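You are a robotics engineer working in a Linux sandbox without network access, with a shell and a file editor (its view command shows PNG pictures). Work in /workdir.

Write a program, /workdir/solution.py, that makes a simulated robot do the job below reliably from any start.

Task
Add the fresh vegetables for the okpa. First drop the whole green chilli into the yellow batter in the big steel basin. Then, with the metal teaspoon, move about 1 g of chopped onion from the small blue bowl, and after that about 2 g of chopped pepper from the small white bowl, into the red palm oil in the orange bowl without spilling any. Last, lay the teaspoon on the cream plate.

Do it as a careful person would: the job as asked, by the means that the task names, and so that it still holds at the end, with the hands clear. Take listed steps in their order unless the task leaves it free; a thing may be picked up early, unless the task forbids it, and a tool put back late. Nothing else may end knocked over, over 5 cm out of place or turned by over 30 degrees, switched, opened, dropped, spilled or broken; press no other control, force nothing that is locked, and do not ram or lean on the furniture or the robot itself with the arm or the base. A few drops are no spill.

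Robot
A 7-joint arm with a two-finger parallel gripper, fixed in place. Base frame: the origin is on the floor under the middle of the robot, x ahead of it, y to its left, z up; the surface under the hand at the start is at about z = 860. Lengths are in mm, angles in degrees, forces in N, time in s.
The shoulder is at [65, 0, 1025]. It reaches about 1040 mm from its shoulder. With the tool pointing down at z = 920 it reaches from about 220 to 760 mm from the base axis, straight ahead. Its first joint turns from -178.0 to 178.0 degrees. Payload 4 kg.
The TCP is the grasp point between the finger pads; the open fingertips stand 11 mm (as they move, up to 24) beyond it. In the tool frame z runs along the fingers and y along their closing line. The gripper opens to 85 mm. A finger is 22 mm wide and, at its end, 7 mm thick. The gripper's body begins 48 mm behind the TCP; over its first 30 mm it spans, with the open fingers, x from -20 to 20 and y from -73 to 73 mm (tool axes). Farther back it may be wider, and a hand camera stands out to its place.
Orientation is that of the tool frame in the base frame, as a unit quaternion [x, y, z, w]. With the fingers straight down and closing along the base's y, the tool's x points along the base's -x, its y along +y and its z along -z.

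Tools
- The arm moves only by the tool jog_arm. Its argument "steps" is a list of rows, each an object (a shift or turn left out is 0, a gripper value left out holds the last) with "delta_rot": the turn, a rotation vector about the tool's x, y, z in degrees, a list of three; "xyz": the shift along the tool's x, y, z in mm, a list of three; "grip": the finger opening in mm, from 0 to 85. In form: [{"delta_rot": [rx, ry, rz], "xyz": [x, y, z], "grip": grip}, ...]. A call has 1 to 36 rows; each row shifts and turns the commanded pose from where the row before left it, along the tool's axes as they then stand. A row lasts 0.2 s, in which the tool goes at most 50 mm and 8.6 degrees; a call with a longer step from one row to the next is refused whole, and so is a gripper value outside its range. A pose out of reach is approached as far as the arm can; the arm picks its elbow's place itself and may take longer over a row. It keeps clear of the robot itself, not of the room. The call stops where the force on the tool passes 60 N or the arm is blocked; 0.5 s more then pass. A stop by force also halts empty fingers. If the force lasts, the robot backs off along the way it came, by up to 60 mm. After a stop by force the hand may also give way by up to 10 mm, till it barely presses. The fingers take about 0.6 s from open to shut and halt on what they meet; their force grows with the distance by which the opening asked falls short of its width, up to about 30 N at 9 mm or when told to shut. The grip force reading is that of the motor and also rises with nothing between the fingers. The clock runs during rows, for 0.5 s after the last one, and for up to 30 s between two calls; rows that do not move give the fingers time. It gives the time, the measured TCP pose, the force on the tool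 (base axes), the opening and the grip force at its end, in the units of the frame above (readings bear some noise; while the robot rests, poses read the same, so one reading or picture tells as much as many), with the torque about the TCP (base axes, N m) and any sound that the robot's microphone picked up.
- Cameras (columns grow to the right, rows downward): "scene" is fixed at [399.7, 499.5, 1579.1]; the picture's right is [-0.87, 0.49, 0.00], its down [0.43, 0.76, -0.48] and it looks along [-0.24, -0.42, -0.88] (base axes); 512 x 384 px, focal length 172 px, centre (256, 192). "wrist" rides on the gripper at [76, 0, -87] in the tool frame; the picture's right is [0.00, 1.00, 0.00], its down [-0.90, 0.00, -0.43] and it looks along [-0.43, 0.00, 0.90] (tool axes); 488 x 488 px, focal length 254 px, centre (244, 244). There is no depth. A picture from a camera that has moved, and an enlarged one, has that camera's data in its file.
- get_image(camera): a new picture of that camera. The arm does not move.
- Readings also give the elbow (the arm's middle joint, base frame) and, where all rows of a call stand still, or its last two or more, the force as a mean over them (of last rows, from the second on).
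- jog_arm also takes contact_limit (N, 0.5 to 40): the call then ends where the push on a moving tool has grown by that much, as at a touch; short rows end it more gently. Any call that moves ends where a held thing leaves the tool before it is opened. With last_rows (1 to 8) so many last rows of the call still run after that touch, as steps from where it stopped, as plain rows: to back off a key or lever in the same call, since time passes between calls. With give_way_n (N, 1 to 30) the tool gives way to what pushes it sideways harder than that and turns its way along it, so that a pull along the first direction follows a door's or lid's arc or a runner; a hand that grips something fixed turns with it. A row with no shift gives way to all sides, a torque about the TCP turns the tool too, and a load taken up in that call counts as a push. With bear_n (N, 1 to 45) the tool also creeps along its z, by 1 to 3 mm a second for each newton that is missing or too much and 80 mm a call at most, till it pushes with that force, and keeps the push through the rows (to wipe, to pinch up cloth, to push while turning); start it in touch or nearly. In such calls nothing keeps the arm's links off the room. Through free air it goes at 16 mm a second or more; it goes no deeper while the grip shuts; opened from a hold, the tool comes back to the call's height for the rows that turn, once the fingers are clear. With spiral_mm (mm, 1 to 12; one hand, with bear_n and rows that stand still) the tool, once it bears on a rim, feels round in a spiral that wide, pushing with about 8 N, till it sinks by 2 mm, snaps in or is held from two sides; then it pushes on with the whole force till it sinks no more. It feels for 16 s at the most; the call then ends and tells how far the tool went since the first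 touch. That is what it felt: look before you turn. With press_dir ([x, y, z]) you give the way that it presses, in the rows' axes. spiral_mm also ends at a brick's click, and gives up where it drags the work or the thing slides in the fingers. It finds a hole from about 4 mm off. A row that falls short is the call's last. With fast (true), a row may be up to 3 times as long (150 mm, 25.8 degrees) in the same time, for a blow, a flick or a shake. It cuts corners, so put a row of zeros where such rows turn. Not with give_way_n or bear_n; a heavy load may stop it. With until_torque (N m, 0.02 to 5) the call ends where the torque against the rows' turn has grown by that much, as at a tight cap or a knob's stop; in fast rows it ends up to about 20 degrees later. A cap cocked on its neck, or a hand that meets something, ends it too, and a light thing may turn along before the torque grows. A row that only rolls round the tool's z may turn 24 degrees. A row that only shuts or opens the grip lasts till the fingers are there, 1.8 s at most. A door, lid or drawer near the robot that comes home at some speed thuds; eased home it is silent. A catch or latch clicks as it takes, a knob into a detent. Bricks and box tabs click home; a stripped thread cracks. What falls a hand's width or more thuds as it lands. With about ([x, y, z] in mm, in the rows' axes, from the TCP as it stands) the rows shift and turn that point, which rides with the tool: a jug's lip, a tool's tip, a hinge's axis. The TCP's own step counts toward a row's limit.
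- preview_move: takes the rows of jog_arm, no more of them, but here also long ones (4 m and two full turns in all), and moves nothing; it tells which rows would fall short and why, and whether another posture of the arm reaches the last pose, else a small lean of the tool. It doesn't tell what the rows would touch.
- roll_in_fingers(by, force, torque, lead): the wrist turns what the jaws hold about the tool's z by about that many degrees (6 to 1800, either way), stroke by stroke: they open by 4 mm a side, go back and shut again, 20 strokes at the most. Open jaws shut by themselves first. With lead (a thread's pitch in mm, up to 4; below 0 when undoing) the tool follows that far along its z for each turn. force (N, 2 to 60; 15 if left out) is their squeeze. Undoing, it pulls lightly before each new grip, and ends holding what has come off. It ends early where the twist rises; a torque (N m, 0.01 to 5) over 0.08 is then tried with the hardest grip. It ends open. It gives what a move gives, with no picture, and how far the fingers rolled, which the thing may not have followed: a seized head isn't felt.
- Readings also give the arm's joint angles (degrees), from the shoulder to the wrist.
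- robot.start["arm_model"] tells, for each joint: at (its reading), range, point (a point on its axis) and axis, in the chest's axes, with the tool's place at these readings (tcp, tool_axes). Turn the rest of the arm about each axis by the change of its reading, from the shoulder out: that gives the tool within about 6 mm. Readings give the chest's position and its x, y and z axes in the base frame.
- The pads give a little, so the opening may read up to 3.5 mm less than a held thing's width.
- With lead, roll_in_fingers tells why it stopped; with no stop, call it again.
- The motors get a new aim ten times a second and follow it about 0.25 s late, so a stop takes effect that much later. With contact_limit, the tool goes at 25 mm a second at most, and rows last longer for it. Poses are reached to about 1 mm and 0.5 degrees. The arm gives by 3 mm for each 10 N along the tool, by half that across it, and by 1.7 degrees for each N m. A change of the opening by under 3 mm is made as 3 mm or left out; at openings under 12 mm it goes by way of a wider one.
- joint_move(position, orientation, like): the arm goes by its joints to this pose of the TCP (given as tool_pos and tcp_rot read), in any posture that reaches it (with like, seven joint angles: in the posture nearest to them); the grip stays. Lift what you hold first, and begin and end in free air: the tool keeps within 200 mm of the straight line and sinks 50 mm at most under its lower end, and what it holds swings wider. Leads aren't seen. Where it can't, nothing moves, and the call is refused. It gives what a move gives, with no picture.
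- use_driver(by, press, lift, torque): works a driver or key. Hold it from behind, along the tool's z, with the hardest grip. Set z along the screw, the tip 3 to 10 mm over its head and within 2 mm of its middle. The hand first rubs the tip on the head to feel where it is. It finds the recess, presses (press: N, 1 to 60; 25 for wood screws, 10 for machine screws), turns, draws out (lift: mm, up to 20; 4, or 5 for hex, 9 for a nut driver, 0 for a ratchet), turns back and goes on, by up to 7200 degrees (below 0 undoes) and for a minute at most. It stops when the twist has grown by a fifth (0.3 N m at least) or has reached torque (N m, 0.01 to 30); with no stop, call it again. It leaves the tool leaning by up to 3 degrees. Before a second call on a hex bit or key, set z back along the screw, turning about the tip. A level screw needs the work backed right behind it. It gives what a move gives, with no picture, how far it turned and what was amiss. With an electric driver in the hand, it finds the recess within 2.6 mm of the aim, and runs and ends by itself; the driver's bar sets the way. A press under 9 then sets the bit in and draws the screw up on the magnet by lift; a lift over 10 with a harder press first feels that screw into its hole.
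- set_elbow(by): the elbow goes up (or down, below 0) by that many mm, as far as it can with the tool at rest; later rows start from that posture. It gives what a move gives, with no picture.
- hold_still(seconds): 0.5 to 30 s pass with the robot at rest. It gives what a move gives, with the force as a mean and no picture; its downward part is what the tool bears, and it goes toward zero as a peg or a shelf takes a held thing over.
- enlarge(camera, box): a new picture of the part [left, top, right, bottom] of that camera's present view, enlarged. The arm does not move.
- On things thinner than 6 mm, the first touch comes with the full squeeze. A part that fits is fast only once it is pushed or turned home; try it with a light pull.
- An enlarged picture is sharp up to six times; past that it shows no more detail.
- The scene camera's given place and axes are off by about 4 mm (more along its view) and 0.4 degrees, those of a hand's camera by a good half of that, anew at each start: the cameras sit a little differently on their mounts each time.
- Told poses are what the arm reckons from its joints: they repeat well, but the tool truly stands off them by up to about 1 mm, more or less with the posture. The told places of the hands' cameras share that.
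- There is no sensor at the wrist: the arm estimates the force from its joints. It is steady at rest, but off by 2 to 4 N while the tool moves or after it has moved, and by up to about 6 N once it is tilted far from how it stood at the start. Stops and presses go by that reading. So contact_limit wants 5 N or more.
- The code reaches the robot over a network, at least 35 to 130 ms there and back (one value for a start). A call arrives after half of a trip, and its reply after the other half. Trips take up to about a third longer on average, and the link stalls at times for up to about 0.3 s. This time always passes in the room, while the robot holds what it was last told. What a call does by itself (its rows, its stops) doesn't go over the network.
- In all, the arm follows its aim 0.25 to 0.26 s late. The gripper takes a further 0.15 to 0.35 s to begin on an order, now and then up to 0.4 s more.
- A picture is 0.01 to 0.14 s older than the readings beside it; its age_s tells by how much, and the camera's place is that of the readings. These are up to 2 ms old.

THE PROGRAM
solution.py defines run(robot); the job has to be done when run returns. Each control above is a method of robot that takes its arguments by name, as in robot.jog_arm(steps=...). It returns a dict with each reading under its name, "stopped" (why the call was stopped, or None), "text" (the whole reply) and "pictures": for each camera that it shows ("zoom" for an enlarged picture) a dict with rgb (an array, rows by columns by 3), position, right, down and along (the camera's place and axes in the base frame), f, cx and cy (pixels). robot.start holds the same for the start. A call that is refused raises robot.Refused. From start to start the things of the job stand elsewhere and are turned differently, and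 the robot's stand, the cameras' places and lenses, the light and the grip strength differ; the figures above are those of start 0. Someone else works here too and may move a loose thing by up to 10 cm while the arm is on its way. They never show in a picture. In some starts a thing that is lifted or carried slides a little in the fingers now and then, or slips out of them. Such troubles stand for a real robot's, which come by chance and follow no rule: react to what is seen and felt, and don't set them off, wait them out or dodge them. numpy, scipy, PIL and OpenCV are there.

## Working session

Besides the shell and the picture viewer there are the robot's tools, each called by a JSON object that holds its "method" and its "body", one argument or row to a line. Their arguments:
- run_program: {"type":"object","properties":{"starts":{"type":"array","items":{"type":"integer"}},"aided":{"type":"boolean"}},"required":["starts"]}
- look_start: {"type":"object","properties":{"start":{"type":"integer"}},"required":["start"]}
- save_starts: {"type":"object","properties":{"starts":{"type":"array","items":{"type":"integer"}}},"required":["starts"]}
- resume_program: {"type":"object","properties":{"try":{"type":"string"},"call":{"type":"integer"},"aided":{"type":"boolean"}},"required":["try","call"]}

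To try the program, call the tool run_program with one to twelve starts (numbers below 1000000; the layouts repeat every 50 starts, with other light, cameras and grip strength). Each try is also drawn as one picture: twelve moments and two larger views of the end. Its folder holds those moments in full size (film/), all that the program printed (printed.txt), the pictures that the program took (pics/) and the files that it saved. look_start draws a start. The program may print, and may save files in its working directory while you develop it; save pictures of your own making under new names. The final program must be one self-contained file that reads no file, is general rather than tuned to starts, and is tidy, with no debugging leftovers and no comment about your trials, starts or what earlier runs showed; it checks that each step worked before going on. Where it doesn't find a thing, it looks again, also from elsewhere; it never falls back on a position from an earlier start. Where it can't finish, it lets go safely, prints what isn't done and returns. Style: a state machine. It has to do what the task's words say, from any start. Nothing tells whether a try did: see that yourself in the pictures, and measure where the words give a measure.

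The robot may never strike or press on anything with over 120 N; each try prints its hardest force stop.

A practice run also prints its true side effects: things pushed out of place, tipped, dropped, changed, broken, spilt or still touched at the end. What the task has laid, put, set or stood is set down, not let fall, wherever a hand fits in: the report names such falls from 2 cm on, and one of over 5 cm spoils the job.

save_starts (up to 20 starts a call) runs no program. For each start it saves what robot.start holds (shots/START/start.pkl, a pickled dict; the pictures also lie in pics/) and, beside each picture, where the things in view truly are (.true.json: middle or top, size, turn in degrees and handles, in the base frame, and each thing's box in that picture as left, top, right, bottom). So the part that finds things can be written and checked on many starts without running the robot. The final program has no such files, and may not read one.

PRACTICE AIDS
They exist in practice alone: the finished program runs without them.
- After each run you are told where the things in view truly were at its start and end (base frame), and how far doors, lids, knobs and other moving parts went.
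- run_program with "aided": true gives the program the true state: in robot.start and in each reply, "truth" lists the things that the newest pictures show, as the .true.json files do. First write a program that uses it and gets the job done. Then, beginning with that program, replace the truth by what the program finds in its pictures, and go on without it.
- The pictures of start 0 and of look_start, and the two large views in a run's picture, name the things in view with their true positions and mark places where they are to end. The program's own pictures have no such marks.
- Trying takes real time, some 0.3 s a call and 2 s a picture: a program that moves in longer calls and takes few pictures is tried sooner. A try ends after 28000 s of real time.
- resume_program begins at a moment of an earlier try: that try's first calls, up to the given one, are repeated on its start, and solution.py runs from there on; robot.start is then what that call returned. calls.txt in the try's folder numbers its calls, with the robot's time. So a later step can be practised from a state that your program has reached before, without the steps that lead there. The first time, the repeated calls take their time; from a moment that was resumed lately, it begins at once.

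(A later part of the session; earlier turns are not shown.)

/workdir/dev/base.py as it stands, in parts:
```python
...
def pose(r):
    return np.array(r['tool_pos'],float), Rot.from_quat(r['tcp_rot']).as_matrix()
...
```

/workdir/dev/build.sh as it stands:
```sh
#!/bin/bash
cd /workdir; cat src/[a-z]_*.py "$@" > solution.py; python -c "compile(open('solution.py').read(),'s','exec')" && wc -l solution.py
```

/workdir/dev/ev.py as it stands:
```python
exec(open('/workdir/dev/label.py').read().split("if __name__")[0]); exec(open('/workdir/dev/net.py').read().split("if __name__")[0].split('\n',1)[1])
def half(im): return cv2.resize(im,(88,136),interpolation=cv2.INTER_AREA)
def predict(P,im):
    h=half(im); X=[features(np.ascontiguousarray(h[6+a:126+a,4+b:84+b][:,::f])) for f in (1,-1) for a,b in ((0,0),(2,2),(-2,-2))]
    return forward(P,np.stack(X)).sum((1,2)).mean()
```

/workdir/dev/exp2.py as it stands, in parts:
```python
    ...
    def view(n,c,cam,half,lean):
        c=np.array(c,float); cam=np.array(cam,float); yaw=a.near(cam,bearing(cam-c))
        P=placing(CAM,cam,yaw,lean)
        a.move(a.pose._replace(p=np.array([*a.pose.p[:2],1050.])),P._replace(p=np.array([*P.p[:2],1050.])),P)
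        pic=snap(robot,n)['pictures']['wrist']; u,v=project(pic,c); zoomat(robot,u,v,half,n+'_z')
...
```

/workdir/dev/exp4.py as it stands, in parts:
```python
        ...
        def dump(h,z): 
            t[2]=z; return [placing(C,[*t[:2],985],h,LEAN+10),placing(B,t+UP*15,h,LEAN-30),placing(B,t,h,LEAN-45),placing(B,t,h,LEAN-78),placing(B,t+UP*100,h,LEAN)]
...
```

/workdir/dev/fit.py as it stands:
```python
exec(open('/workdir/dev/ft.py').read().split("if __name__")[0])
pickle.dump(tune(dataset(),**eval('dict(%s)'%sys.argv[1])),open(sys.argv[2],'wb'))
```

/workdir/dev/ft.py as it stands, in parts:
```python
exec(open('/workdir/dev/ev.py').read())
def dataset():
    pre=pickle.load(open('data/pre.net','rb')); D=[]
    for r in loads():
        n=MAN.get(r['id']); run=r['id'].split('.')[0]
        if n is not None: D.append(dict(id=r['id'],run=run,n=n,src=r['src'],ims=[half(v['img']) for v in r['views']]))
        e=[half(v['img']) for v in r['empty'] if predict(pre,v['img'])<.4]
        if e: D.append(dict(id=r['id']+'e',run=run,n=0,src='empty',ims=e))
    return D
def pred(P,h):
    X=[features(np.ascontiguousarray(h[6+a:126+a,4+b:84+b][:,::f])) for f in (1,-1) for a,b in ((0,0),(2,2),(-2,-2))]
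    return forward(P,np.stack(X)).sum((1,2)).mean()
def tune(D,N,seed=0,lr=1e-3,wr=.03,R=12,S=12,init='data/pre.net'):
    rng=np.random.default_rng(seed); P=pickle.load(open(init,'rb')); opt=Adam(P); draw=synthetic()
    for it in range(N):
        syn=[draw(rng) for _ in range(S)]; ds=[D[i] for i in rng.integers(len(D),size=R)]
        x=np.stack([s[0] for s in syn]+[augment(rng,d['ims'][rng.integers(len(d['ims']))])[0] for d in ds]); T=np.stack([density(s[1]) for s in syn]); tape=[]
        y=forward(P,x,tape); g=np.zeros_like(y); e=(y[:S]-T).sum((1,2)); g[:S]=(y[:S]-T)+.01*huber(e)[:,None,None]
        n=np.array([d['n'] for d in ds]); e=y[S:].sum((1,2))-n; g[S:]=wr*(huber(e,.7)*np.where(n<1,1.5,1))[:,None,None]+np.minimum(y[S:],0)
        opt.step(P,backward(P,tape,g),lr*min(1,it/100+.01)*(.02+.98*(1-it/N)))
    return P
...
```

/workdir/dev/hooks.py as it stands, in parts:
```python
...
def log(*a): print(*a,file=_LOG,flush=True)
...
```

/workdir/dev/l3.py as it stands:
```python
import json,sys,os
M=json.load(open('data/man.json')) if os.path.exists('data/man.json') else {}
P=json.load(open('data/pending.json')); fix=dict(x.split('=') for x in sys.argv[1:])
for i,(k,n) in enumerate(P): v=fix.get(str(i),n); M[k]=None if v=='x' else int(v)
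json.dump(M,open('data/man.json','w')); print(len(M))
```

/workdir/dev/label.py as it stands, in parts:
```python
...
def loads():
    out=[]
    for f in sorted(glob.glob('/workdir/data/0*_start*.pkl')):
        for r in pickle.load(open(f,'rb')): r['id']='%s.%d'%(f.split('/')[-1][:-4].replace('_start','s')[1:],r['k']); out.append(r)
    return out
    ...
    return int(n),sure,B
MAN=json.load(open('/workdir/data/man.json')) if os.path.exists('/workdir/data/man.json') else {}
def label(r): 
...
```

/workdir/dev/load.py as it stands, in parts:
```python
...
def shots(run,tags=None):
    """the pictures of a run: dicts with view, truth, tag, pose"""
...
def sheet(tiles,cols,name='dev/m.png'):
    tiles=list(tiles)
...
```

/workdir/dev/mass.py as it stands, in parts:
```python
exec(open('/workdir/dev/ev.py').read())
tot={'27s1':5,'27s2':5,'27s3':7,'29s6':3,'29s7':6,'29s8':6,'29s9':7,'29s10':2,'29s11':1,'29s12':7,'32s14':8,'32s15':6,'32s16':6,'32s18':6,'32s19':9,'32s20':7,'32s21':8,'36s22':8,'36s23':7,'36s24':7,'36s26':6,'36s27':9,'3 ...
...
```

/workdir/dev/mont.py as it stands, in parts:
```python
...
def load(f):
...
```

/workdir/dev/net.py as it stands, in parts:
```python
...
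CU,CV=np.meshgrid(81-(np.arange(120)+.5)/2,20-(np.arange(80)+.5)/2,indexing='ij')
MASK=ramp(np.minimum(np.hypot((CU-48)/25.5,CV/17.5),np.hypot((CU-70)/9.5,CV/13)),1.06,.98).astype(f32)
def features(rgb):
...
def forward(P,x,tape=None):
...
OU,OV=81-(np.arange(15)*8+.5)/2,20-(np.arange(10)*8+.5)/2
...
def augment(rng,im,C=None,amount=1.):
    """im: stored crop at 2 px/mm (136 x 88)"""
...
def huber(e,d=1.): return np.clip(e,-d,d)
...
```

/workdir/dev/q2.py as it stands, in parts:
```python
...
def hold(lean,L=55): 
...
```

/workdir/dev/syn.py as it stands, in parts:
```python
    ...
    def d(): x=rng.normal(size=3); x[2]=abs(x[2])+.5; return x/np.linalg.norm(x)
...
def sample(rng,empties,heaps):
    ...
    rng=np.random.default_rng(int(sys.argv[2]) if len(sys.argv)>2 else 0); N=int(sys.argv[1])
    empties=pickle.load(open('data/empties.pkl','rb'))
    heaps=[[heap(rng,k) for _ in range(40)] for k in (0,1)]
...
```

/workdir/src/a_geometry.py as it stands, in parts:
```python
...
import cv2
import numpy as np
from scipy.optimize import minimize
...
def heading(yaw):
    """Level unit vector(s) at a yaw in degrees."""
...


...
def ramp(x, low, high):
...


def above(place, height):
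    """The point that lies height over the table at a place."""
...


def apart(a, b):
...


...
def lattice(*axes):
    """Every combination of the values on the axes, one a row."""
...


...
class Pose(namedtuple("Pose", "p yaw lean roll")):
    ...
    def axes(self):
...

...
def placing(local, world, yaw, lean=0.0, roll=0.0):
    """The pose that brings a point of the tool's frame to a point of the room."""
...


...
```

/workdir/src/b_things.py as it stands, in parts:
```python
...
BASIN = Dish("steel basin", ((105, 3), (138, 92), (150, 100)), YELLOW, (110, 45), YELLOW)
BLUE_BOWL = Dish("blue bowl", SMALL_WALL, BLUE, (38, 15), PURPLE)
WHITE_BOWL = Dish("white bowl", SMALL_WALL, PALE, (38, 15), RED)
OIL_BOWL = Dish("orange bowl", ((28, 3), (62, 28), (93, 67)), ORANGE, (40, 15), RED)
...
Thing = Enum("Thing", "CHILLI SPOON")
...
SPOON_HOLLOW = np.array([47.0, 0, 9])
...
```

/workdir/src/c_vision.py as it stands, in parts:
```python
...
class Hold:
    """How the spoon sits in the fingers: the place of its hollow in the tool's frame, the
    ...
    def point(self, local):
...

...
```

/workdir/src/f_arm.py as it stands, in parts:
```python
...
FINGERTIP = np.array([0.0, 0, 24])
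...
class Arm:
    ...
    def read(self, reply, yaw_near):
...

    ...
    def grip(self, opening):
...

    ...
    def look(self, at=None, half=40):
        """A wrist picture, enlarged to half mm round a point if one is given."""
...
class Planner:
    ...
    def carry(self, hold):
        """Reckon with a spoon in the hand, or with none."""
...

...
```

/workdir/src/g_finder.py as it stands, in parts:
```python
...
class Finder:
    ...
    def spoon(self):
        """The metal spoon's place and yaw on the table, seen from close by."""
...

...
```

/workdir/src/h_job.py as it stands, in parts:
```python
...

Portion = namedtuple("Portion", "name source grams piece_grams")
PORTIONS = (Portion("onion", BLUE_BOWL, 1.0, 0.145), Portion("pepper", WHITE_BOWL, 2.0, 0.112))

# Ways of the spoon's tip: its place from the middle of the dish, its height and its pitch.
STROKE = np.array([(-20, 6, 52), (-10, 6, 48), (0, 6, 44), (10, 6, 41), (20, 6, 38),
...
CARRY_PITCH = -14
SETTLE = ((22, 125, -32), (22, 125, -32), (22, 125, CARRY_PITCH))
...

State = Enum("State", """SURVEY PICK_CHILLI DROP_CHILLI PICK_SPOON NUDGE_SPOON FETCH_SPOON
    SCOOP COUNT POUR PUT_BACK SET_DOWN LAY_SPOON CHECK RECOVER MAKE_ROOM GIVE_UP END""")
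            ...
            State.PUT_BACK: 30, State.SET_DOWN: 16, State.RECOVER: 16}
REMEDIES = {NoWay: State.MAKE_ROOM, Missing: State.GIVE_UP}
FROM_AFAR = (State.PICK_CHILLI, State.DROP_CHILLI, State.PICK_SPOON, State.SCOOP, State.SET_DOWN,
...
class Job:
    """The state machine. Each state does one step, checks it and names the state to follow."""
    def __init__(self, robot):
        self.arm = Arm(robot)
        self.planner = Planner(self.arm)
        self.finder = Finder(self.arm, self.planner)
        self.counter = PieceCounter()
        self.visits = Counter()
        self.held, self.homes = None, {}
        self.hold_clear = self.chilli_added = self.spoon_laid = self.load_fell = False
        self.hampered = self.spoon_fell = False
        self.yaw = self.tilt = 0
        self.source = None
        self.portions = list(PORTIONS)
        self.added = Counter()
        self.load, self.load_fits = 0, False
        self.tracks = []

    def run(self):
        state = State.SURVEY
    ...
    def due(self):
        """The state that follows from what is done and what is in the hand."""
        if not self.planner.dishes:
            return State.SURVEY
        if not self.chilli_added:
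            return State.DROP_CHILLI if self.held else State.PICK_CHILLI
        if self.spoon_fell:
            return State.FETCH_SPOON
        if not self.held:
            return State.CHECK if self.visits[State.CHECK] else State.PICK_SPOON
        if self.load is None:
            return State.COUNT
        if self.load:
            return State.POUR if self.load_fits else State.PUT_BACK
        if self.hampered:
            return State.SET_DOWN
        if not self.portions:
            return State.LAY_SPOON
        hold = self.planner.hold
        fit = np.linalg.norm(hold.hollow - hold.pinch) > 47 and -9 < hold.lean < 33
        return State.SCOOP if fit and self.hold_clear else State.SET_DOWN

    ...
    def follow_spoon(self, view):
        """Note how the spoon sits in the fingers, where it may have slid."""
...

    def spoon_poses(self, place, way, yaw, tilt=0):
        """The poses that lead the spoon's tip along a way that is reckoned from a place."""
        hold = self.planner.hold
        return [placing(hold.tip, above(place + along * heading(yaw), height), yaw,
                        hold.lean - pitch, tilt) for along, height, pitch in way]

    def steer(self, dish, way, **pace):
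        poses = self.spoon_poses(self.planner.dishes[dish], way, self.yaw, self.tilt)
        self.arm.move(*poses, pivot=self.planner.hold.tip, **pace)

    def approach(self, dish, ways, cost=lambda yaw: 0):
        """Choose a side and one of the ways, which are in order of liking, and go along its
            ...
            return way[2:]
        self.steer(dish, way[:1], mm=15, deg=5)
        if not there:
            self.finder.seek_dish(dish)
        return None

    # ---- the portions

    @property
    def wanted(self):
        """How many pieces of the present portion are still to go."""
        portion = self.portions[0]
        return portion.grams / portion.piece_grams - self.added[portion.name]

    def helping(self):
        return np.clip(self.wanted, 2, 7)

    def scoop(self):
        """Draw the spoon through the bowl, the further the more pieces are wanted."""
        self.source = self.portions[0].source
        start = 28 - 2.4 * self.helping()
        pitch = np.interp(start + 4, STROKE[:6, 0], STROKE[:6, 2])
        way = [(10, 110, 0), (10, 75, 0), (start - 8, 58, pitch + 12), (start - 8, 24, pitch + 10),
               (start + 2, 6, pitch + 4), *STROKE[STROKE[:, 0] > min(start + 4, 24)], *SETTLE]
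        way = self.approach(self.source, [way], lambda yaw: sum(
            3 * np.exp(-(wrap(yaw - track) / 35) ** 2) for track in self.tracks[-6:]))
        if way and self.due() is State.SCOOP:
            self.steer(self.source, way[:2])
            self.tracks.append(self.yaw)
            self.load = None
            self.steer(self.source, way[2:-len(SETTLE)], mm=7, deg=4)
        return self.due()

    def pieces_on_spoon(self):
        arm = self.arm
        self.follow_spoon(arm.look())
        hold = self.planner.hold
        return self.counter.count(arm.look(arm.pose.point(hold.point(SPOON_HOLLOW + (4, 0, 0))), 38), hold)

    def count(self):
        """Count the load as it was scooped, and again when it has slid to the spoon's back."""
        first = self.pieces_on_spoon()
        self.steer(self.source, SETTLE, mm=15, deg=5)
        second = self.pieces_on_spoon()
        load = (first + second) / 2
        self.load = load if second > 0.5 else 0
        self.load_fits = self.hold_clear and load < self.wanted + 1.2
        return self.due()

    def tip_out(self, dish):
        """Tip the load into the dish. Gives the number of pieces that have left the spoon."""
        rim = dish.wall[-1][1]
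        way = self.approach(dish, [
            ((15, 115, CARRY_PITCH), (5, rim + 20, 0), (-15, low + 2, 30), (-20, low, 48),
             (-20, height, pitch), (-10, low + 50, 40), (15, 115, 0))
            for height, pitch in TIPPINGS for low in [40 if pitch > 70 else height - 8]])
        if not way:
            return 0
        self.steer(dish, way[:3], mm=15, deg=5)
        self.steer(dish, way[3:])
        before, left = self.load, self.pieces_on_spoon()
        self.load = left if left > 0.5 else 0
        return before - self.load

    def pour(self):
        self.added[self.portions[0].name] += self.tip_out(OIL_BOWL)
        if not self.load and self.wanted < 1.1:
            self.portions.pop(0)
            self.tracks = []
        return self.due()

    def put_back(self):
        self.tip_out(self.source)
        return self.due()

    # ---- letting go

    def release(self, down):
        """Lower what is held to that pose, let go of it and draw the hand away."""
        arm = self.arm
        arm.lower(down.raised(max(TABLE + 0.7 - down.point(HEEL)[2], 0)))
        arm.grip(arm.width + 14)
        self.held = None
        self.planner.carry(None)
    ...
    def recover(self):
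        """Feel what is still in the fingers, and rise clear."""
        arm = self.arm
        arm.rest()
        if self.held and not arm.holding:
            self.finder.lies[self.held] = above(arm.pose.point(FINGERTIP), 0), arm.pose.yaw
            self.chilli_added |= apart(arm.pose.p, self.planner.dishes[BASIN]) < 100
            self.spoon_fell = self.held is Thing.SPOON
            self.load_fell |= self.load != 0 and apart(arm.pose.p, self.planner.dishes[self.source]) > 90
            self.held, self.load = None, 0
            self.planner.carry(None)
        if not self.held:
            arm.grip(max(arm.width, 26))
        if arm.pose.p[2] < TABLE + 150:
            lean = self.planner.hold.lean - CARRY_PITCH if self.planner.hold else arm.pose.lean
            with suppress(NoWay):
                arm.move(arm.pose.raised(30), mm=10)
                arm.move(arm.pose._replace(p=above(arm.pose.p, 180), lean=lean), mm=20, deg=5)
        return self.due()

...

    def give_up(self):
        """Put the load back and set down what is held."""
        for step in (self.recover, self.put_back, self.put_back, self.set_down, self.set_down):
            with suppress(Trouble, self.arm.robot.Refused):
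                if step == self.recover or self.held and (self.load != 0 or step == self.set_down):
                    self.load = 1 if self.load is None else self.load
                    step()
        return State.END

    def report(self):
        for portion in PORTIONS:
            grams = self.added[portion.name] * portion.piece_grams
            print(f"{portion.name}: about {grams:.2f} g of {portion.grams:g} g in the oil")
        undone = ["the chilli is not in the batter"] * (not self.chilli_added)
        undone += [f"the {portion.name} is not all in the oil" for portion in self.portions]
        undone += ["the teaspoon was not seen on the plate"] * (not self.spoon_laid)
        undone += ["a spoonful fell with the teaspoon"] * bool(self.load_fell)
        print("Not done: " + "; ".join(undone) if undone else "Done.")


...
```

View /workdir/dev/m.png

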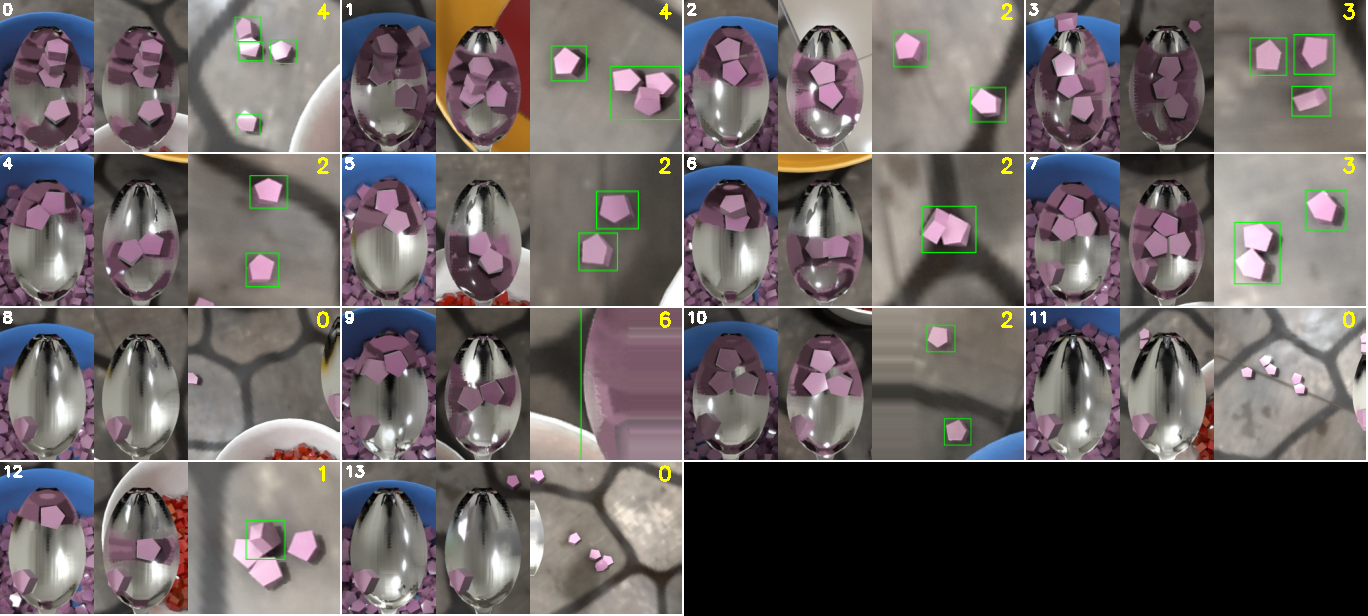

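```bash
cd /workdir; export OMP_NUM_THREADS=1; python dev/l3.py 3=x 7=4 8=1 9=2 10=4 11=1 12=2 13=1; cat > /tmp/n6.py <<'E'
exec(open('/workdir/dev/ev.py').read())
L=[r for r in loads() if r['id'].startswith('42s31')][8:]; T=[]
R=pickle.load(open('runs/042_start31/rec.pkl','rb'))
for r in L:
    im=r['views'][1]['img'][20:270,18:158,::-1].copy(); cv2.putText(im,'%d:%s'%(r['k'],MAN[r['id']]),(2,12),0,.45,(0,255,255),1); T.append(im); print(r['k'],[s['n'] for s in R[r['k']]['shots']],R[r['k']]['shots'][1]['hold'].round(),end='; ')
sheet(T,12)
E
python /tmp/n6.py; grep -n -E "^(RECOVER|FETCH|PICK_SPOON|SET_DOWN|MAKE)" -A1 runs/042_start31/log.txt | grep -v '^--' | cut -c1-60 | paste - - | cut -c1-110
```

```text
355
8 [308, 311, 315] [55. -0. 31. 14.  0. -0.]; 9 [356, 359, 363] [53.  0. 32. 15.  0. -1.]; 10 [375, 378, 382] [47.  0. 33. 17.  0. -1.]; 11 [477, 480, 484] [52. -0. 33. 17.  0. -0.]; 12 [521, 524, 528] [51.  0. 34. 18.  0.  3.]; 13 [540, 543, 547] [44. -0. 37. 21.  0.  4.]; 14 [579, 582, 586] [53. -0. 34. 17.  0. -1.]; 15 [603, 606, 610] [54. -0. 23.  5.  0.  1.]; 16 [644, 647, 651] [52.  0. 33. 16.  0.  1.]; 17 [734, 737, 741] [46.  0. 27. 11. -0. -1.]; 18 [775, 778, 782] [54. -0. 33. 16.  0. -2.]; 19 [799, 802, 806] [46.  0. 35. 19. -0.  1.]; 74:PICK_SPOON load 0 {}	75-  #42 t58.8 rows 2 [ 786  -86 1020] -7 15 0 F [0 0 1] w 2
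166:SET_DOWN load 0 {}	167-  #116 t169.5 rows 10 [ 350 -149  999] 102 20 0 F [-1 -2
175:PICK_SPOON load 0 {}	176-  #123 t177.6 rows 2 [ 350 -148 1009] 102 22 0 F [ 0  0 
237:SET_DOWN load 0 {}	238-  #174 t260.1 rows 15 [ 349 -151 1000] 103 19 0 F [ 0 -1
246:PICK_SPOON load 0 {}	247-  #181 t268.1 rows 2 [ 350 -150 1008] 102 22 0 F [-1  0 
288:SET_DOWN load 0 {}	289-  #215 t314.1 rows 12 [ 349 -150  999] 103 21 0 F [-1 -1
297:PICK_SPOON load 0 {}	298-  #222 t322.3 rows 2 [ 349 -150 1008] 102 21 0 F [-1  0 
372:SET_DOWN load 0 {}	373-  #282 t420.9 rows 25 [ 348 -147 1000] 102 25 0 F [-1  0
381:PICK_SPOON load 0 {}	382-  #289 t428.7 rows 2 [ 348 -144 1014] 103 24 0 F [-1  0 
429:SET_DOWN load 0 {}	430-  #328 t487.6 rows 21 [ 348 -145 1000] 102 23 0 F [-1  0
440:PICK_SPOON load 0 {}	441-  #337 t501.3 rows 2 [ 418 -179 1080] 63 9 0 F [0 1 0] w
507:RECOVER load 0 {}	508-  #392 t572.5 rows 2 [395  36 976] -89 26 0 F [-1  0  1]
511:FETCH_SPOON load 0 {}	512-  #395 t576.3 rows 2 [ 394   35 1040] -89 26 0 F [1 2 0]
550:PICK_SPOON load 0 {}	551-  #410 t592.3 rows 2 [ 363   47 1171] -94 12 0 F [0 1 0]
565:SET_DOWN load 0 {}	566-  #423 t609.1 rows 25 [ 347 -158  996] 102 12 0 F [1 1 2
577:PICK_SPOON load 0 {}	578-  #432 t626.6 rows 2 [ 410 -193 1080] 61 9 0 F [0 0 1] w
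618:PICK_SPOON load 0 {}	619-  #458 t654.4 rows 2 [ 362 -166 1006] 78 5 0 F [0 0 0] w
663:SET_DOWN load 0 {}	664-  #495 t708.3 rows 15 [ 349 -148  999] 102 24 0 F [-1  2
672:PICK_SPOON load 0 {}	673-  #502 t716.3 rows 2 [ 348 -146 1011] 103 23 0 F [-1  1 
735:SET_DOWN load 0 {}	736-  #553 t786.1 rows 8 [ 350 -151  998] 102 22 0 F [-1 -2 
744:PICK_SPOON load 0 {}	745-  #560 t794.4 rows 2 [ 350 -151 1008] 102 22 0 F [ 0 -1 
818:SET_DOWN load 0 {}	819-  #618 t880.9 rows 30 [ 346 -139  999] 102 -11 0 F [1 1 
827:PICK_SPOON load 0 {}	828-  #625 t889.0 rows 2 [ 347 -140 1009] 102 -10 0 F [0 0 0
890:MAKE_ROOM load 1.0 {}	891:RECOVER load 1.0 {}
892-  #673 t955.0 rows 4 [ 558  239 1015] -127 11 0 F [ 0  0	922:MAKE_ROOM load 1.0 {}
923:RECOVER load 1.0 {}	924-  #695 t986.8 rows 4 [ 513  248 1016] -77 10 0 F [ 0  0 
953:MAKE_ROOM load 1.0 {}	954:RECOVER load 1.0 {}
955-  #717 t1015.2 rows 4 [ 495  241 1016] -57 17 0 F [ 1  1	995:SET_DOWN load 0 {}
996-  #749 t1063.1 rows 6 [ 349 -147  999] 102 10 0 F [1 1 0	1004:PICK_SPOON load 0 {}
1005-  #756 t1071.6 rows 2 [ 348 -147 1009] 102 12 0 F [-1 -	
```

View /workdir/dev/m.png

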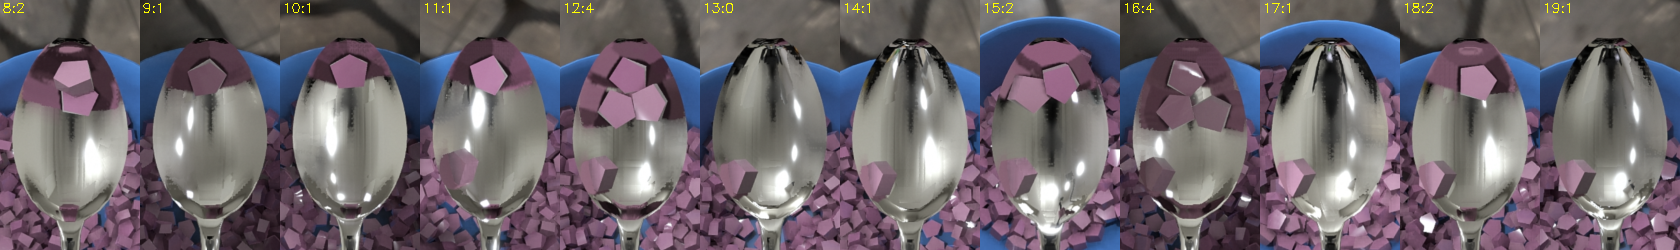

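```bash
cd /workdir; export OMP_NUM_THREADS=1; ls data/new; cat > /tmp/n7.py <<'E'
exec(open('/workdir/dev/ev.py').read())
MAN.update({'42s31.11':2,'42s31.13':1,'42s31.15':None}); json.dump(MAN,open('data/man.json','w'))
P=pickle.load(open('data/f1.net','rb')); L=[r for r in loads() if len(r['views'])>=3 and r['settle']==-32]
def front(im):
    h=half(im); y=forward(P,np.stack([features(np.ascontiguousarray(h[6:126,4:84][:,::f])) for f in (1,-1)])); y=(y[0]+y[1][:,::-1])/2
    return y[OU>60].sum()
X=np.array([[front(v['img']) for v in (r['views'][1],r['views'][-1])] for r in L]); print(np.histogram(X[:,0],np.arange(0,1.6,.1))[0])
o=np.argsort(-X.max(1))[:78]; T=[]
for i,k in enumerate(o):
    im=np.vstack([cv2.resize(v['img'][20:130,8:168,::-1],(104,72),interpolation=cv2.INTER_AREA) for v in (L[k]['views'][1],L[k]['views'][-1])]); cv2.putText(im,'%d %.1f'%(i,X[k,0]),(1,10),0,.38,(0,255,255),1); cv2.putText(im,'%.1f'%X[k,1],(1,82),0,.38,(0,255,255),1); im[-2:]=255; T.append(im)
sheet(T,13); json.dump([L[k]['id'] for k in o],open('data/perch_order.json','w'))
print(np.sort([predict(P,e) for e in pickle.load(open('data/empties.pkl','rb'))])[-4:])
E
python /tmp/n7.py
```

```text
syn3.npy
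syn3.pkl
syn4.npyTraceback (most recent call last):
  File "/tmp/n7.py", line 3, in <module>
    P=pickle.load(open('data/f1.net','rb')); L=[r for r in loads() if len(r['views'])>=3 and r['settle']==-32]
                                                                                             ~^^^^^^^^^^
KeyError: 'settle'
```

View /workdir/dev/m.png

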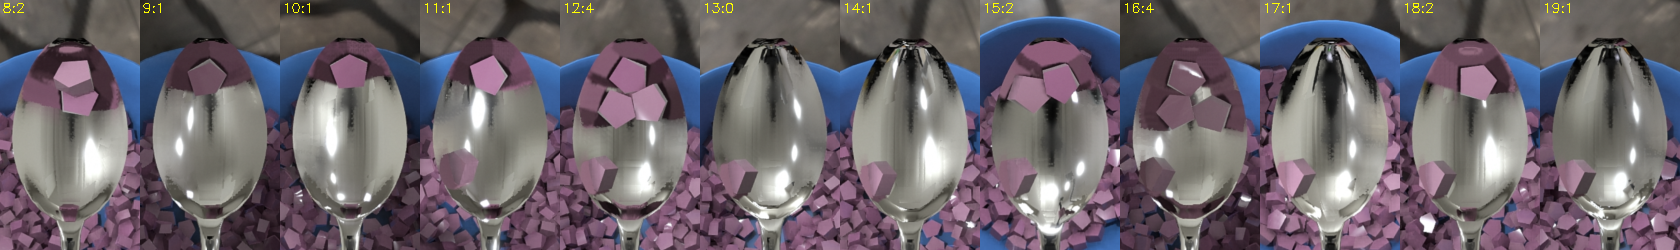

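```bash
cd /workdir; export OMP_NUM_THREADS=1; sed -i "s/r\['settle'\]==-32/r.get('settle',-32)==-32/" /tmp/n7.py; python /tmp/n7.py
```

```text
[91  0  1  1  1  0  1  3 11 23 18  3  0  0  0]
[0.01834965 0.01967641 0.02269148 0.02559988]
```

View /workdir/dev/m.png

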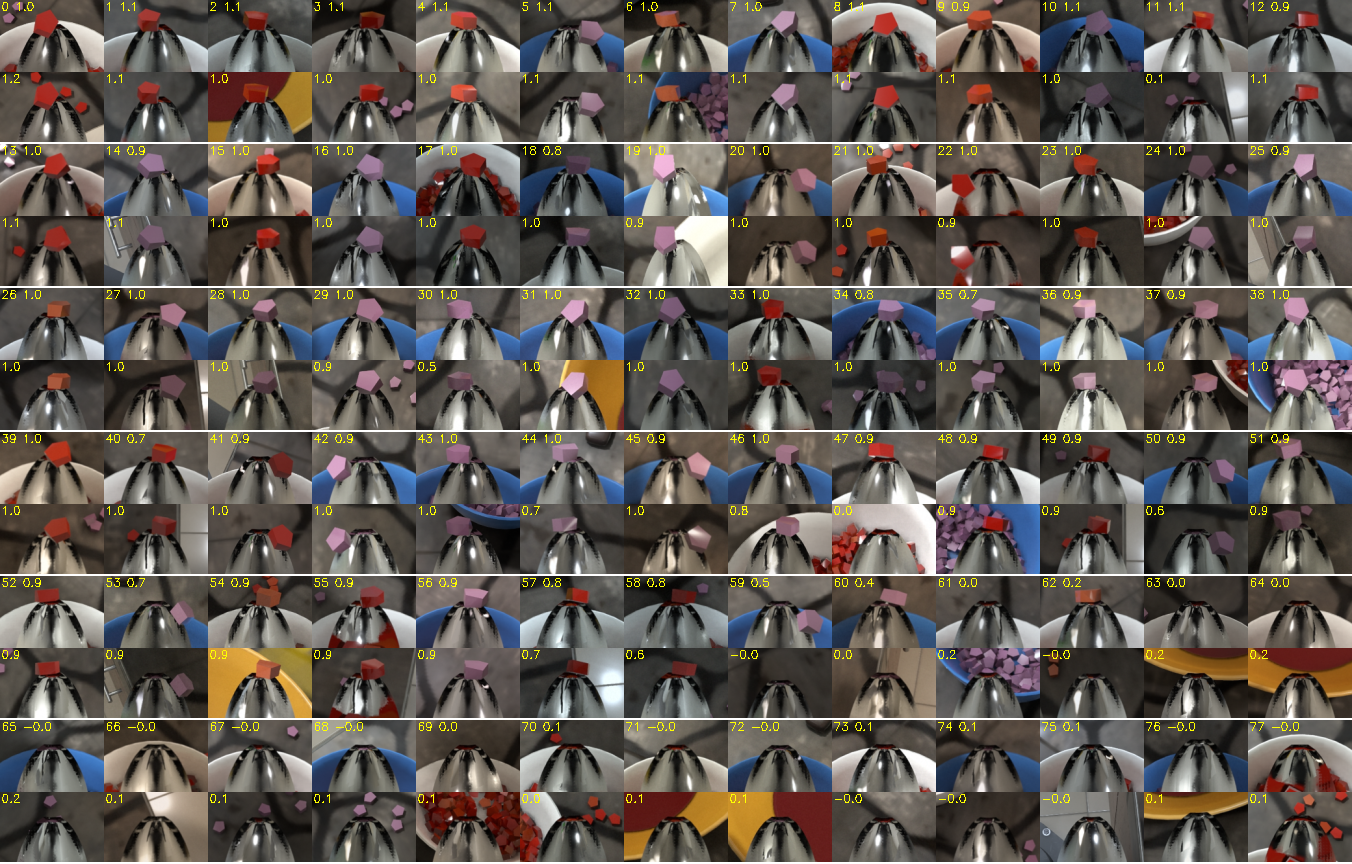

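```bash
cd /workdir; export OMP_NUM_THREADS=1 OPENBLAS_NUM_THREADS=1; while pgrep -f dev/syn.py >/dev/null; do sleep 5; done; rm data/syn[12].*; mv data/new/* data/; python - <<'E'
s=open('dev/net.py').read()
s=s.replace("MASK=ramp(np.minimum(np.hypot((CU-48)/25.5,CV/17.5),np.hypot((CU-70)/9.5,CV/13)),1.06,.98)","MASK=ramp(np.min([np.hypot((CU-u)/a,CV/b) for u,a,b in((48,25.5,17.5),(70,9.5,13),(26,6.5,9))],0),1.06,.98)")
open('dev/net.py','w').write(s)
s=open('dev/ft.py').read()
i=s.index("def dataset():"); j=s.index("def pred(")
s=s[:i]+'''def dataset():
    pre=pickle.load(open('data/f1.net','rb')); D=[]; order=json.load(open('data/perch_order.json')); perched=set(order[:61]+order[62:63]); lost={order[k] for k in (11,47,59,60,62)}
    neck=['36s22.%d'%i for i in range(3,13)]; stuck=['42s31.%d'%i for i in range(11,20)]
    for r in loads():
        i=r['id']; n=MAN.get(i); run=i.split('.')[0]; V=len(r['views'])
        if n is not None:
            ns=[n+(i in neck or i=='36s22.2' or i=='36s24.9')]*V; fr=[None]*V
            if i=='36s22.2': ns[0]=None
            if i in lost: ns[:2]=None,None
            if V>=3 and r.get('settle',-32)==-32 and run[:2] in ('27','29','32','36'): fr[1]=float(i in perched); fr[-1]=float(i in perched and i not in lost)
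            D.append(dict(id=i,run=run,n=ns[-1],ns=ns,fr=fr,src=r['src'],ims=[half(v['img']) for v in r['views']]))
        e=[half(v['img']) for v in r['empty'] if i!='27s1.10' and (i in neck[:-1] or predict(pre,v['img'])<.15 and np.mean(np.ptp(v['img'][180:225,70:106],axis=2)>70)<.2) and i not in stuck and i!='36s24.9']
        k=int(i in neck)
        if e: D.append(dict(id=i+'e',run=run,n=k,ns=[k]*len(e),fr=[0.]*len(e),src='empty',ims=e))
    return D
FRONT=(OU>60)[:,None].astype(f32)
'''+s[j:]
s=s.replace("""        x=np.stack([s[0] for s in syn]+[augment(rng,d['ims'][rng.integers(len(d['ims']))])[0] for d in ds])""","""        ks=[rng.integers(len(d['ims'])) for d in ds]; x=np.stack([s[0] for s in syn]+[augment(rng,d['ims'][k])[0] for d,k in zip(ds,ks)])""")
s=s.replace("""        n=np.array([d['n'] for d in ds]); e=y[S:].sum((1,2))-n; g[S:]=wr*(huber(e,.7)*np.where(n<1,1.5,1))[:,None,None]+np.minimum(y[S:],0)
""","""        n,fr=(np.array([d[key][k] for d,k in zip(ds,ks)],float) for key in ('ns','fr')); e=np.nan_to_num(y[S:].sum((1,2))-n); ef=np.nan_to_num((y[S:]*FRONT).sum((1,2))-fr)
        g[S:]=wr*((huber(e,.7)*np.where(n<2,1.5,1))[:,None,None]+ef[:,None,None]*FRONT)+np.minimum(y[S:],0)
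""")
open('dev/ft.py','w').write(s)
E
(python dev/fit.py N=24000,wr=.2,lr=2e-3 data/f2.net > data/f2.log 2>&1 &)
cat > dev/mkw.py <<'E'
import pickle,base64,sys,numpy as np
P=pickle.load(open(sys.argv[1],'rb')); M=[np.vstack([w,b]) for w,b in zip(P[::2],P[1::2])]; M[-1]=M[-1]/8
S=[float('%.3g'%(abs(m).max()/126)) for m in M]
blob=base64.b85encode(np.concatenate([np.rint(m/s).astype(np.int8).ravel() for m,s in zip(M,S)]).tobytes()).decode()
open('/workdir/src/i_weights.py','w').write('\n\n# '+'-'*64+" the counter's weights\n\nWEIGHT_STEPS = %s\nWEIGHTS = \"\"\"\n%s\n\"\"\"\n"%(tuple(S),'\n'.join(blob[i:i+100] for i in range(0,len(blob),100))))
E
python dev/mkw.py data/f1.net; head -c 400 src/i_weights.py
cat > src/d_counter.py <<'E'


# ---------------------------------------------------------------- counting pieces

class PieceCounter:
    """Counts the chopped pieces on the spoon. They overlap and mirror in the steel, so a small
    convolutional net turns a plan of the spoon's hollow into a map of their density."""

    # Kernel size, channels in and out, and stride. Each kernel's weights end with its bias.
    LAYERS = ((5, 4, 12, 2), (3, 12, 20, 2), (3, 20, 20, 1), (3, 20, 20, 2), (3, 20, 20, 1),
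              (3, 20, 16, 1), (1, 16, 1, 1))
    # Ellipses over the hollow, the tip and the neck: place along the spoon and half axes.
    PARTS = ((48, 25.5, 17.5), (70, 9.5, 13), (26, 6.5, 9))
    FRONT_ROWS = 6

    def __init__(self):
        numbers = np.frombuffer(base64.b85decode("".join(WEIGHTS.split())), np.int8)
        ends = np.cumsum([(size * size * ins + 1) * outs for size, ins, outs, _ in self.LAYERS])
        self.weights = [step * part.reshape(-1, layer[2]) for step, part, layer
                        in zip(WEIGHT_STEPS, np.split(numbers, ends), self.LAYERS)]
        self.plan = lattice(np.arange(80.875, 21, -0.25), np.arange(19.875, -20, -0.25),
                            [SPOON_HOLLOW[2]]).reshape(240, 160, 3)
        along, across, _ = cv2.split(cv2.resize(self.plan, (80, 120)))
        self.mask = ramp(np.min([np.hypot((along - at) / a, across / b)
                                 for at, a, b in self.PARTS], 0), 1.06, 0.98)

    def density(self, plan):
        red, green, blue = cv2.split(np.log(plan.astype(np.float32) + 12))
        light = 0.6 * red + 0.2 * green + 0.2 * blue
        x = np.dstack([np.tanh(7 * (light - cv2.GaussianBlur(light, (0, 0), 2.5))),
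                       1.5 * (light - np.average(light, weights=self.mask)),
                       1.5 * (red - green), 2 * (blue - green)]) * self.mask[..., None]
        for weights, (size, ins, outs, stride) in zip(self.weights, self.LAYERS):
            padded = np.pad(x, ((size // 2,), (size // 2,), (0,)))
            patches = sliding_window_view(padded, (size, size, ins))[::stride, ::stride]
            y = patches.reshape(*patches.shape[:2], -1) @ weights[:-1] + weights[-1]
            y = np.maximum(y, 0) if outs > 1 else y
            x = x + y if (ins, stride) == (outs, 1) else y
        return x

    def count(self, view, hold):
        """How many pieces are on the spoon, and how many of them on its front."""
        smooth, maps = cv2.GaussianBlur(view.rgb, (0, 0), 0.6), []
        for shift, side in lattice((-1, 0, 1), (-1, 1)):
            local = self.plan * (1, side, 1) + (shift, shift, 0) - SPOON_HOLLOW
            points = view.pose.p + (hold.hollow + local @ hold.axes.T) @ view.pose.axes.T
            maps.append(self.density(cv2.resize(view.sample(smooth, points), (80, 120))))
        density = np.mean(maps, 0)
        return density.sum(), density[:self.FRONT_ROWS].sum()
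E
sed -i 's/^import numpy as np/import numpy as np\nfrom numpy.lib.stride_tricks import sliding_window_view/' src/a_geometry.py
cat > /tmp/n8.py <<'E'
exec(open('/workdir/dev/ev.py').read())
C=PieceCounter(); P=pickle.load(open(sys.argv[1],'rb'))
run='runs/036_start23'; S={d['n']:d for d in shots(run)}; R=pickle.load(open(run+'/rec.pkl','rb')); L=[r for r in loads() if r['id'].startswith('36s23')]
for r,l in list(zip(R,L))[:8]:
    t=time.time(); s=r['shots'][1]; print(MAN[l['id']],np.round(C.count(S[s['n']]['view'],Hold(s['hold'])),2),round(predict(P,l['views'][1]['img']),2),round(time.time()-t,2))
E
python /tmp/n8.py data/f1.net
```

```text
# ---------------------------------------------------------------- the counter's weights

WEIGHT_STEPS = (0.00748, 0.0251, 0.0117, 0.0119, 0.0129, 0.0187, 0.000192)
WEIGHTS = """
<@^LC{Qds=2>bj2{TK!LBKivg2KEK@^6drtB=<282?_Q9=?@3_3J4b{3laAP;|KgT{Q>p!{096F1O5vS4gC%X2JZ&`{_GU{BG)Dv
`vTzp^9~5<`~(~<021>C9PQEv1O@s3{08+12=)5|4g&@W2KoyD2?rDX8@&?`>HyLH`S%Fp{s$5q^cD6A5B1ge{r?616$bYN74!P`
4*dND2>%QF3ltgx7S4 [4.04 0.  ] 4.05 0.03
5 [5. 0.] 5.02 0.03
1 [0.98 0.  ] 0.99 0.03
3 [3.06 0.  ] 3.05 0.03
2 [1.95 0.98] 1.96 0.03
1 [0.93 0.93] 0.93 0.03
1 [0.95 0.  ] 0.95 0.03
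1 [0.98 0.  ] 0.98 0.03
```

```bash
cd /workdir; export OMP_NUM_THREADS=1; cat > /tmp/n9.py <<'E'
exec(open('/workdir/dev/ev.py').read())
R=[r for r in pickle.load(open('data/cvc.pkl','rb')) if r[1]!='empty' and len(r[3])>2]
E=np.array([[p[0]-n,p[1]-n,p[-1]-n,n] for _,s,n,p in R]); 
for w in ((0,1,0),(.2,.8,0),(.3,.7,0),(.4,.6,0),(.2,.4,.4)): print(w,np.sqrt(((E[:,:3]@w)**2).mean()).round(3))
e=E[:,:3]@(.3,.7,0); d=abs(E[:,0]-E[:,1]); est=e+E[:,3]
for lo,hi in ((0,.3),(.3,.6),(.6,1),(1,1.5),(1.5,9)): m=(d>=lo)&(d<hi); print('diff',lo,hi,m.sum(),np.sqrt((e[m]**2).mean()).round(2))
for lo,hi in ((0,1.5),(1.5,3.5),(3.5,5.5),(5.5,7.5),(7.5,20)): m=(est>=lo)&(est<hi); print('est',lo,hi,m.sum(),e[m].mean().round(2),np.sqrt((e[m]**2).mean()).round(2),np.sqrt(((est[m].round()-E[m,3])**2).mean()).round(2))
L=loads()
for src in ('onion','pepper'):
    for h in range(2,18,2):
        Y=[]
        for run in {r['id'].split('.')[0] for r in L}:
            S=[r for r in L if r['id'].split('.')[0]==run and r['src']==src][:6]; Y+=[MAN[r['id']] for r in S if h<=r['h']<h+2 and MAN[r['id']] is not None]
        print(src,h,sorted(Y))
E
python /tmp/n9.py
```

```text
(0, 1, 0) 0.48
(0.2, 0.8, 0) 0.463
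(0.3, 0.7, 0) 0.467
(0.4, 0.6, 0) 0.479
(0.2, 0.4, 0.4) 0.439
diff 0 0.3 161 0.35
diff 0.3 0.6 66 0.38
diff 0.6 1 33 0.52
diff 1 1.5 18 0.91
diff 1.5 9 9 1.04
est 0 1.5 48 0.03 0.18 0.2
est 1.5 3.5 87 -0.0 0.3 0.32
est 3.5 5.5 77 0.05 0.43 0.39
est 5.5 7.5 42 -0.07 0.73 0.79
est 7.5 20 21 -0.0 0.9 0.85
onion 2 [1]
onion 4 [0, 2, 3]
onion 6 [1, 2, 2, 2, 2, 2, 3, 3, 3, 3, 3, 3, 4, 4, 4, 5, 6, 6, 7]
onion 8 [0, 0, 1, 1, 1, 1, 2, 2, 2, 2, 3, 3, 3, 4, 4, 4, 4, 5, 5, 5, 5, 5, 5]
onion 10 [1, 1, 2, 2, 2, 3, 3, 3, 3, 3, 3, 3, 3, 4, 4, 4, 4, 5, 5, 5, 5, 5, 6, 6, 6, 7, 9]
onion 12 [0, 0, 0, 1, 2, 2, 3, 3, 3, 3, 3, 3, 4, 4, 4, 4, 4, 5, 5, 6, 6, 6, 6, 7, 7]
onion 14 [0, 0, 1, 2, 2, 2, 2, 2, 2, 3, 3, 4, 4, 4, 4, 4, 5, 5, 6, 7, 8, 9]
onion 16 [1, 1, 1, 2, 2, 2, 3, 3, 6, 7, 8]
pepper 2 [2, 3, 5]
pepper 4 [1, 2, 2, 2, 3, 3, 3, 3, 3, 4, 4, 4, 4, 4, 4, 4, 4, 5, 7, 8]
pepper 6 [0, 1, 1, 1, 1, 2, 2, 3, 3, 3, 3, 3, 3, 4, 4, 4, 4, 5, 5, 5, 5, 5, 5, 5, 5, 6, 6, 6, 7, 7, 7, 8]
pepper 8 [1, 2, 3, 3, 4, 5, 5, 6, 6, 7, 7, 7, 7, 7, 8, 8, 9, 9, 9, 10]
pepper 10 [0, 1, 2, 2, 2, 4, 4, 4, 4, 5, 5, 5, 5, 6, 6, 6, 7, 7, 7, 8, 8, 8, 8, 8, 9, 9, 9]
pepper 12 [1, 4, 4, 5, 6, 6, 7, 7, 8, 9, 10, 10, 12]
pepper 14 []
pepper 16 []
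```

```bash
cd /workdir; python - <<'E'
s=open('src/h_job.py').read()
def rep(a,b):
    global s
    assert s.count(a)==1,a
    s=s.replace(a,b)
def between(a,b,new):
    global s
    i=s.index(a); j=s.index(b,i); s=s[:i]+new+s[j:]
between('Portion = namedtuple','# Ways of the spoon','''# Portions are measured by counting pieces, to within a slack of so many.
Portion = namedtuple("Portion", "name source grams piece_grams slack")
PORTIONS = (Portion("onion", BLUE_BOWL, 1.0, 0.145, 0.6),
            Portion("pepper", WHITE_BOWL, 2.0, 0.123, 1.0))
MOST_PIECES = 8.5

''')
between('State = Enum','REMEDIES','''State = Enum("State", """SURVEY PICK_CHILLI DROP_CHILLI PICK_SPOON NUDGE_SPOON FETCH_SPOON SCOOP
    COUNT POUR PUT_BACK NEXT_PORTION SET_DOWN LAY_SPOON CHECK RECOVER MAKE_ROOM GIVE_UP END""")
PATIENCE = {State.PICK_SPOON: 36, State.NUDGE_SPOON: 22, State.SCOOP: 70, State.COUNT: 50,
            State.POUR: 35, State.PUT_BACK: 45, State.SET_DOWN: 24, State.RECOVER: 16}
''')
rep('''        self.load, self.load_fits = 0, False
        self.tracks = []
''','''        self.load, self.load_fits = 0, False
        self.stuck = self.tippings = 0
        self.tracks, self.stroke_per_piece = [], 4.0
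''')
rep('''        if self.hampered:
            return State.SET_DOWN
''','''        if self.portions and self.wanted < self.slack:
            return State.NEXT_PORTION
        if self.hampered:
            return State.SET_DOWN
''')
between('    def spoon_poses','    def steer','''    def spoon_poses(self, place, way, yaw, tilt=0):
        """The poses that lead the spoon's tip along a way that is reckoned from a place."""
        hold = self.planner.hold
        return [placing(hold.tip, above(place + along * heading(yaw), height), yaw,
                        hold.lean - pitch, tilt + sum(roll)) for along, height, pitch, *roll in way]

''')
between('    def helping','        pitch = np.interp(start','''    @property
    def slack(self):
        return self.portions[0].slack + 0.1 * max(len(self.tracks) - 8, 0)

    def scoop(self):
        """Draw the spoon through the bowl, the further the more pieces are wanted, and along
        another track than before."""
        self.source = self.portions[0].source
        start = 28 - np.clip(self.stroke_per_piece * min(self.wanted, 5), 2, 30)
''')
between('    def pieces_on_spoon','    # ---- letting go','''    def pieces_on_spoon(self):
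        """How many loose pieces are on the spoon, and how many of them on its front."""
        arm = self.arm
        self.follow_spoon(arm.look())
        hold = self.planner.hold
        view = arm.look(arm.pose.point(hold.point(SPOON_HOLLOW + (4, 0, 0))), 38)
        return np.subtract(self.counter.count(view, hold), self.stuck)

    def count(self):
        """Count the load as it was scooped, and again when it has slid to the spoon's back. It
        is carried only if it is not too much, the counts agree and no piece hangs on the tip."""
        scooped, _ = self.pieces_on_spoon()
        self.steer(self.source, SETTLE, mm=15, deg=5)
        settled, hanging = self.pieces_on_spoon()
        self.load = (scooped + 3 * settled) / 4 if settled > 0.5 else 0
        self.load_fits = (self.hold_clear and abs(scooped - settled) < 1.4 and hanging < 0.3
                          and self.load < min(self.wanted + self.slack, MOST_PIECES))
        shortfall = (min(self.wanted, 5) + 1.5) / (max(self.load, 0) + 1.5)
        self.stroke_per_piece = np.clip(self.stroke_per_piece * np.sqrt(shortfall), 2, 12)
        return self.due()

    def tip_out(self, dish):
        """Tip the load into the dish, and roll off sideways what that has left on the spoon.
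        Gives the number of pieces that have left it."""
        rim = dish.wall[-1][1]
        if self.tippings % 2:
            side = 70 if self.tippings == 1 else -70
            ways = [((25, rim + 30, 0), (25, rim + rise, 10, roll), (25, rim + rise + 5, 20, roll),
                     (25, rim + rise, 10, roll), (25, 115, 0))
                    for rise in (25, 40, 60) for roll in (side, -side)]
        else:
            ways = [((5, rim + 20, 0), (-15, low + 2, 30), (-20, low, 48), (-20, height, pitch),
                     (-10, low + 50, 40))
                    for height, pitch in TIPPINGS for low in [40 if pitch > 70 else height - 8]]
        way = self.approach(dish, [((15, 115, CARRY_PITCH), *way, (15, 115, 0)) for way in ways])
        if not way:
            return 0
        self.steer(dish, way[:3], mm=15, deg=5)
        self.steer(dish, way[3:])
        self.tippings += 1
        before, left = self.load or 0, self.pieces_on_spoon()[0]
        self.load = left
        if left < 0.5 or self.tippings > 3:
            left = round(left)
            self.stuck = max(self.stuck + left, 0)
            self.load = self.tippings = 0
        return before - left

    def pour(self):
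        self.added[self.portions[0].name] += self.tip_out(OIL_BOWL)
        return self.due()

    def put_back(self):
        self.tip_out(self.source)
        return self.due()

    def next_portion(self):
        self.portions.pop(0)
        self.tracks, self.stroke_per_piece = [], 3.2
        return self.due()

''')
between('        if self.held and not arm.holding:','        if not self.held:\n            arm.grip(max','''        if self.held and not arm.holding:
            place, dishes = above(arm.pose.point(FINGERTIP), 0), self.planner.dishes
            self.finder.lies[self.held] = place, arm.pose.yaw
            self.chilli_added |= apart(place, dishes[BASIN]) < 100
            self.spoon_fell = self.held is Thing.SPOON
            self.load_fell |= self.load != 0 and apart(place, dishes[self.source]) > 90
            self.held, self.load, self.tippings = None, 0, 0
            self.planner.carry(None)
''')
between('    def give_up','    def report','''    def give_up(self):
        """Put the load back and set down what is held, with two tries for each."""
        for step in (self.put_back, self.put_back, self.set_down, self.set_down):
            with suppress(Trouble, self.arm.robot.Refused):
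                self.recover()
                if self.held and (self.load != 0 or step == self.set_down):
                    step()
        return State.END

''')
rep('''        undone += ["a spoonful fell''','''        undone += ["a piece is stuck on the teaspoon"] * bool(self.stuck)
        undone += ["a spoonful fell''')
rep("its place from the middle of the dish, its height and its pitch.","its place from the middle of the dish, height, pitch and any roll.")
open('src/h_job.py','w').write(s)
s=open('dev/trace.py').read()
s+='''
_pos=Job.pieces_on_spoon
def _pos2(s):
    r=_pos(s); log('    pieces #%d'%SPY.n,np.round(r,2),s.planner.hold.values.round(2).tolist()); return r
Job.pieces_on_spoon=_pos2
'''
open('dev/trace.py','w').write(s)
E
sed -i 's/\[a-z\]_\*/[a-z]_*/' dev/build.sh; dev/build.sh dev/hooks.py dev/trace.py; awk 'length>100{print FILENAME": "FNR}' src/[a-h]*.py
```

```text
1711 solution.py
src/f_arm.py: 183
```

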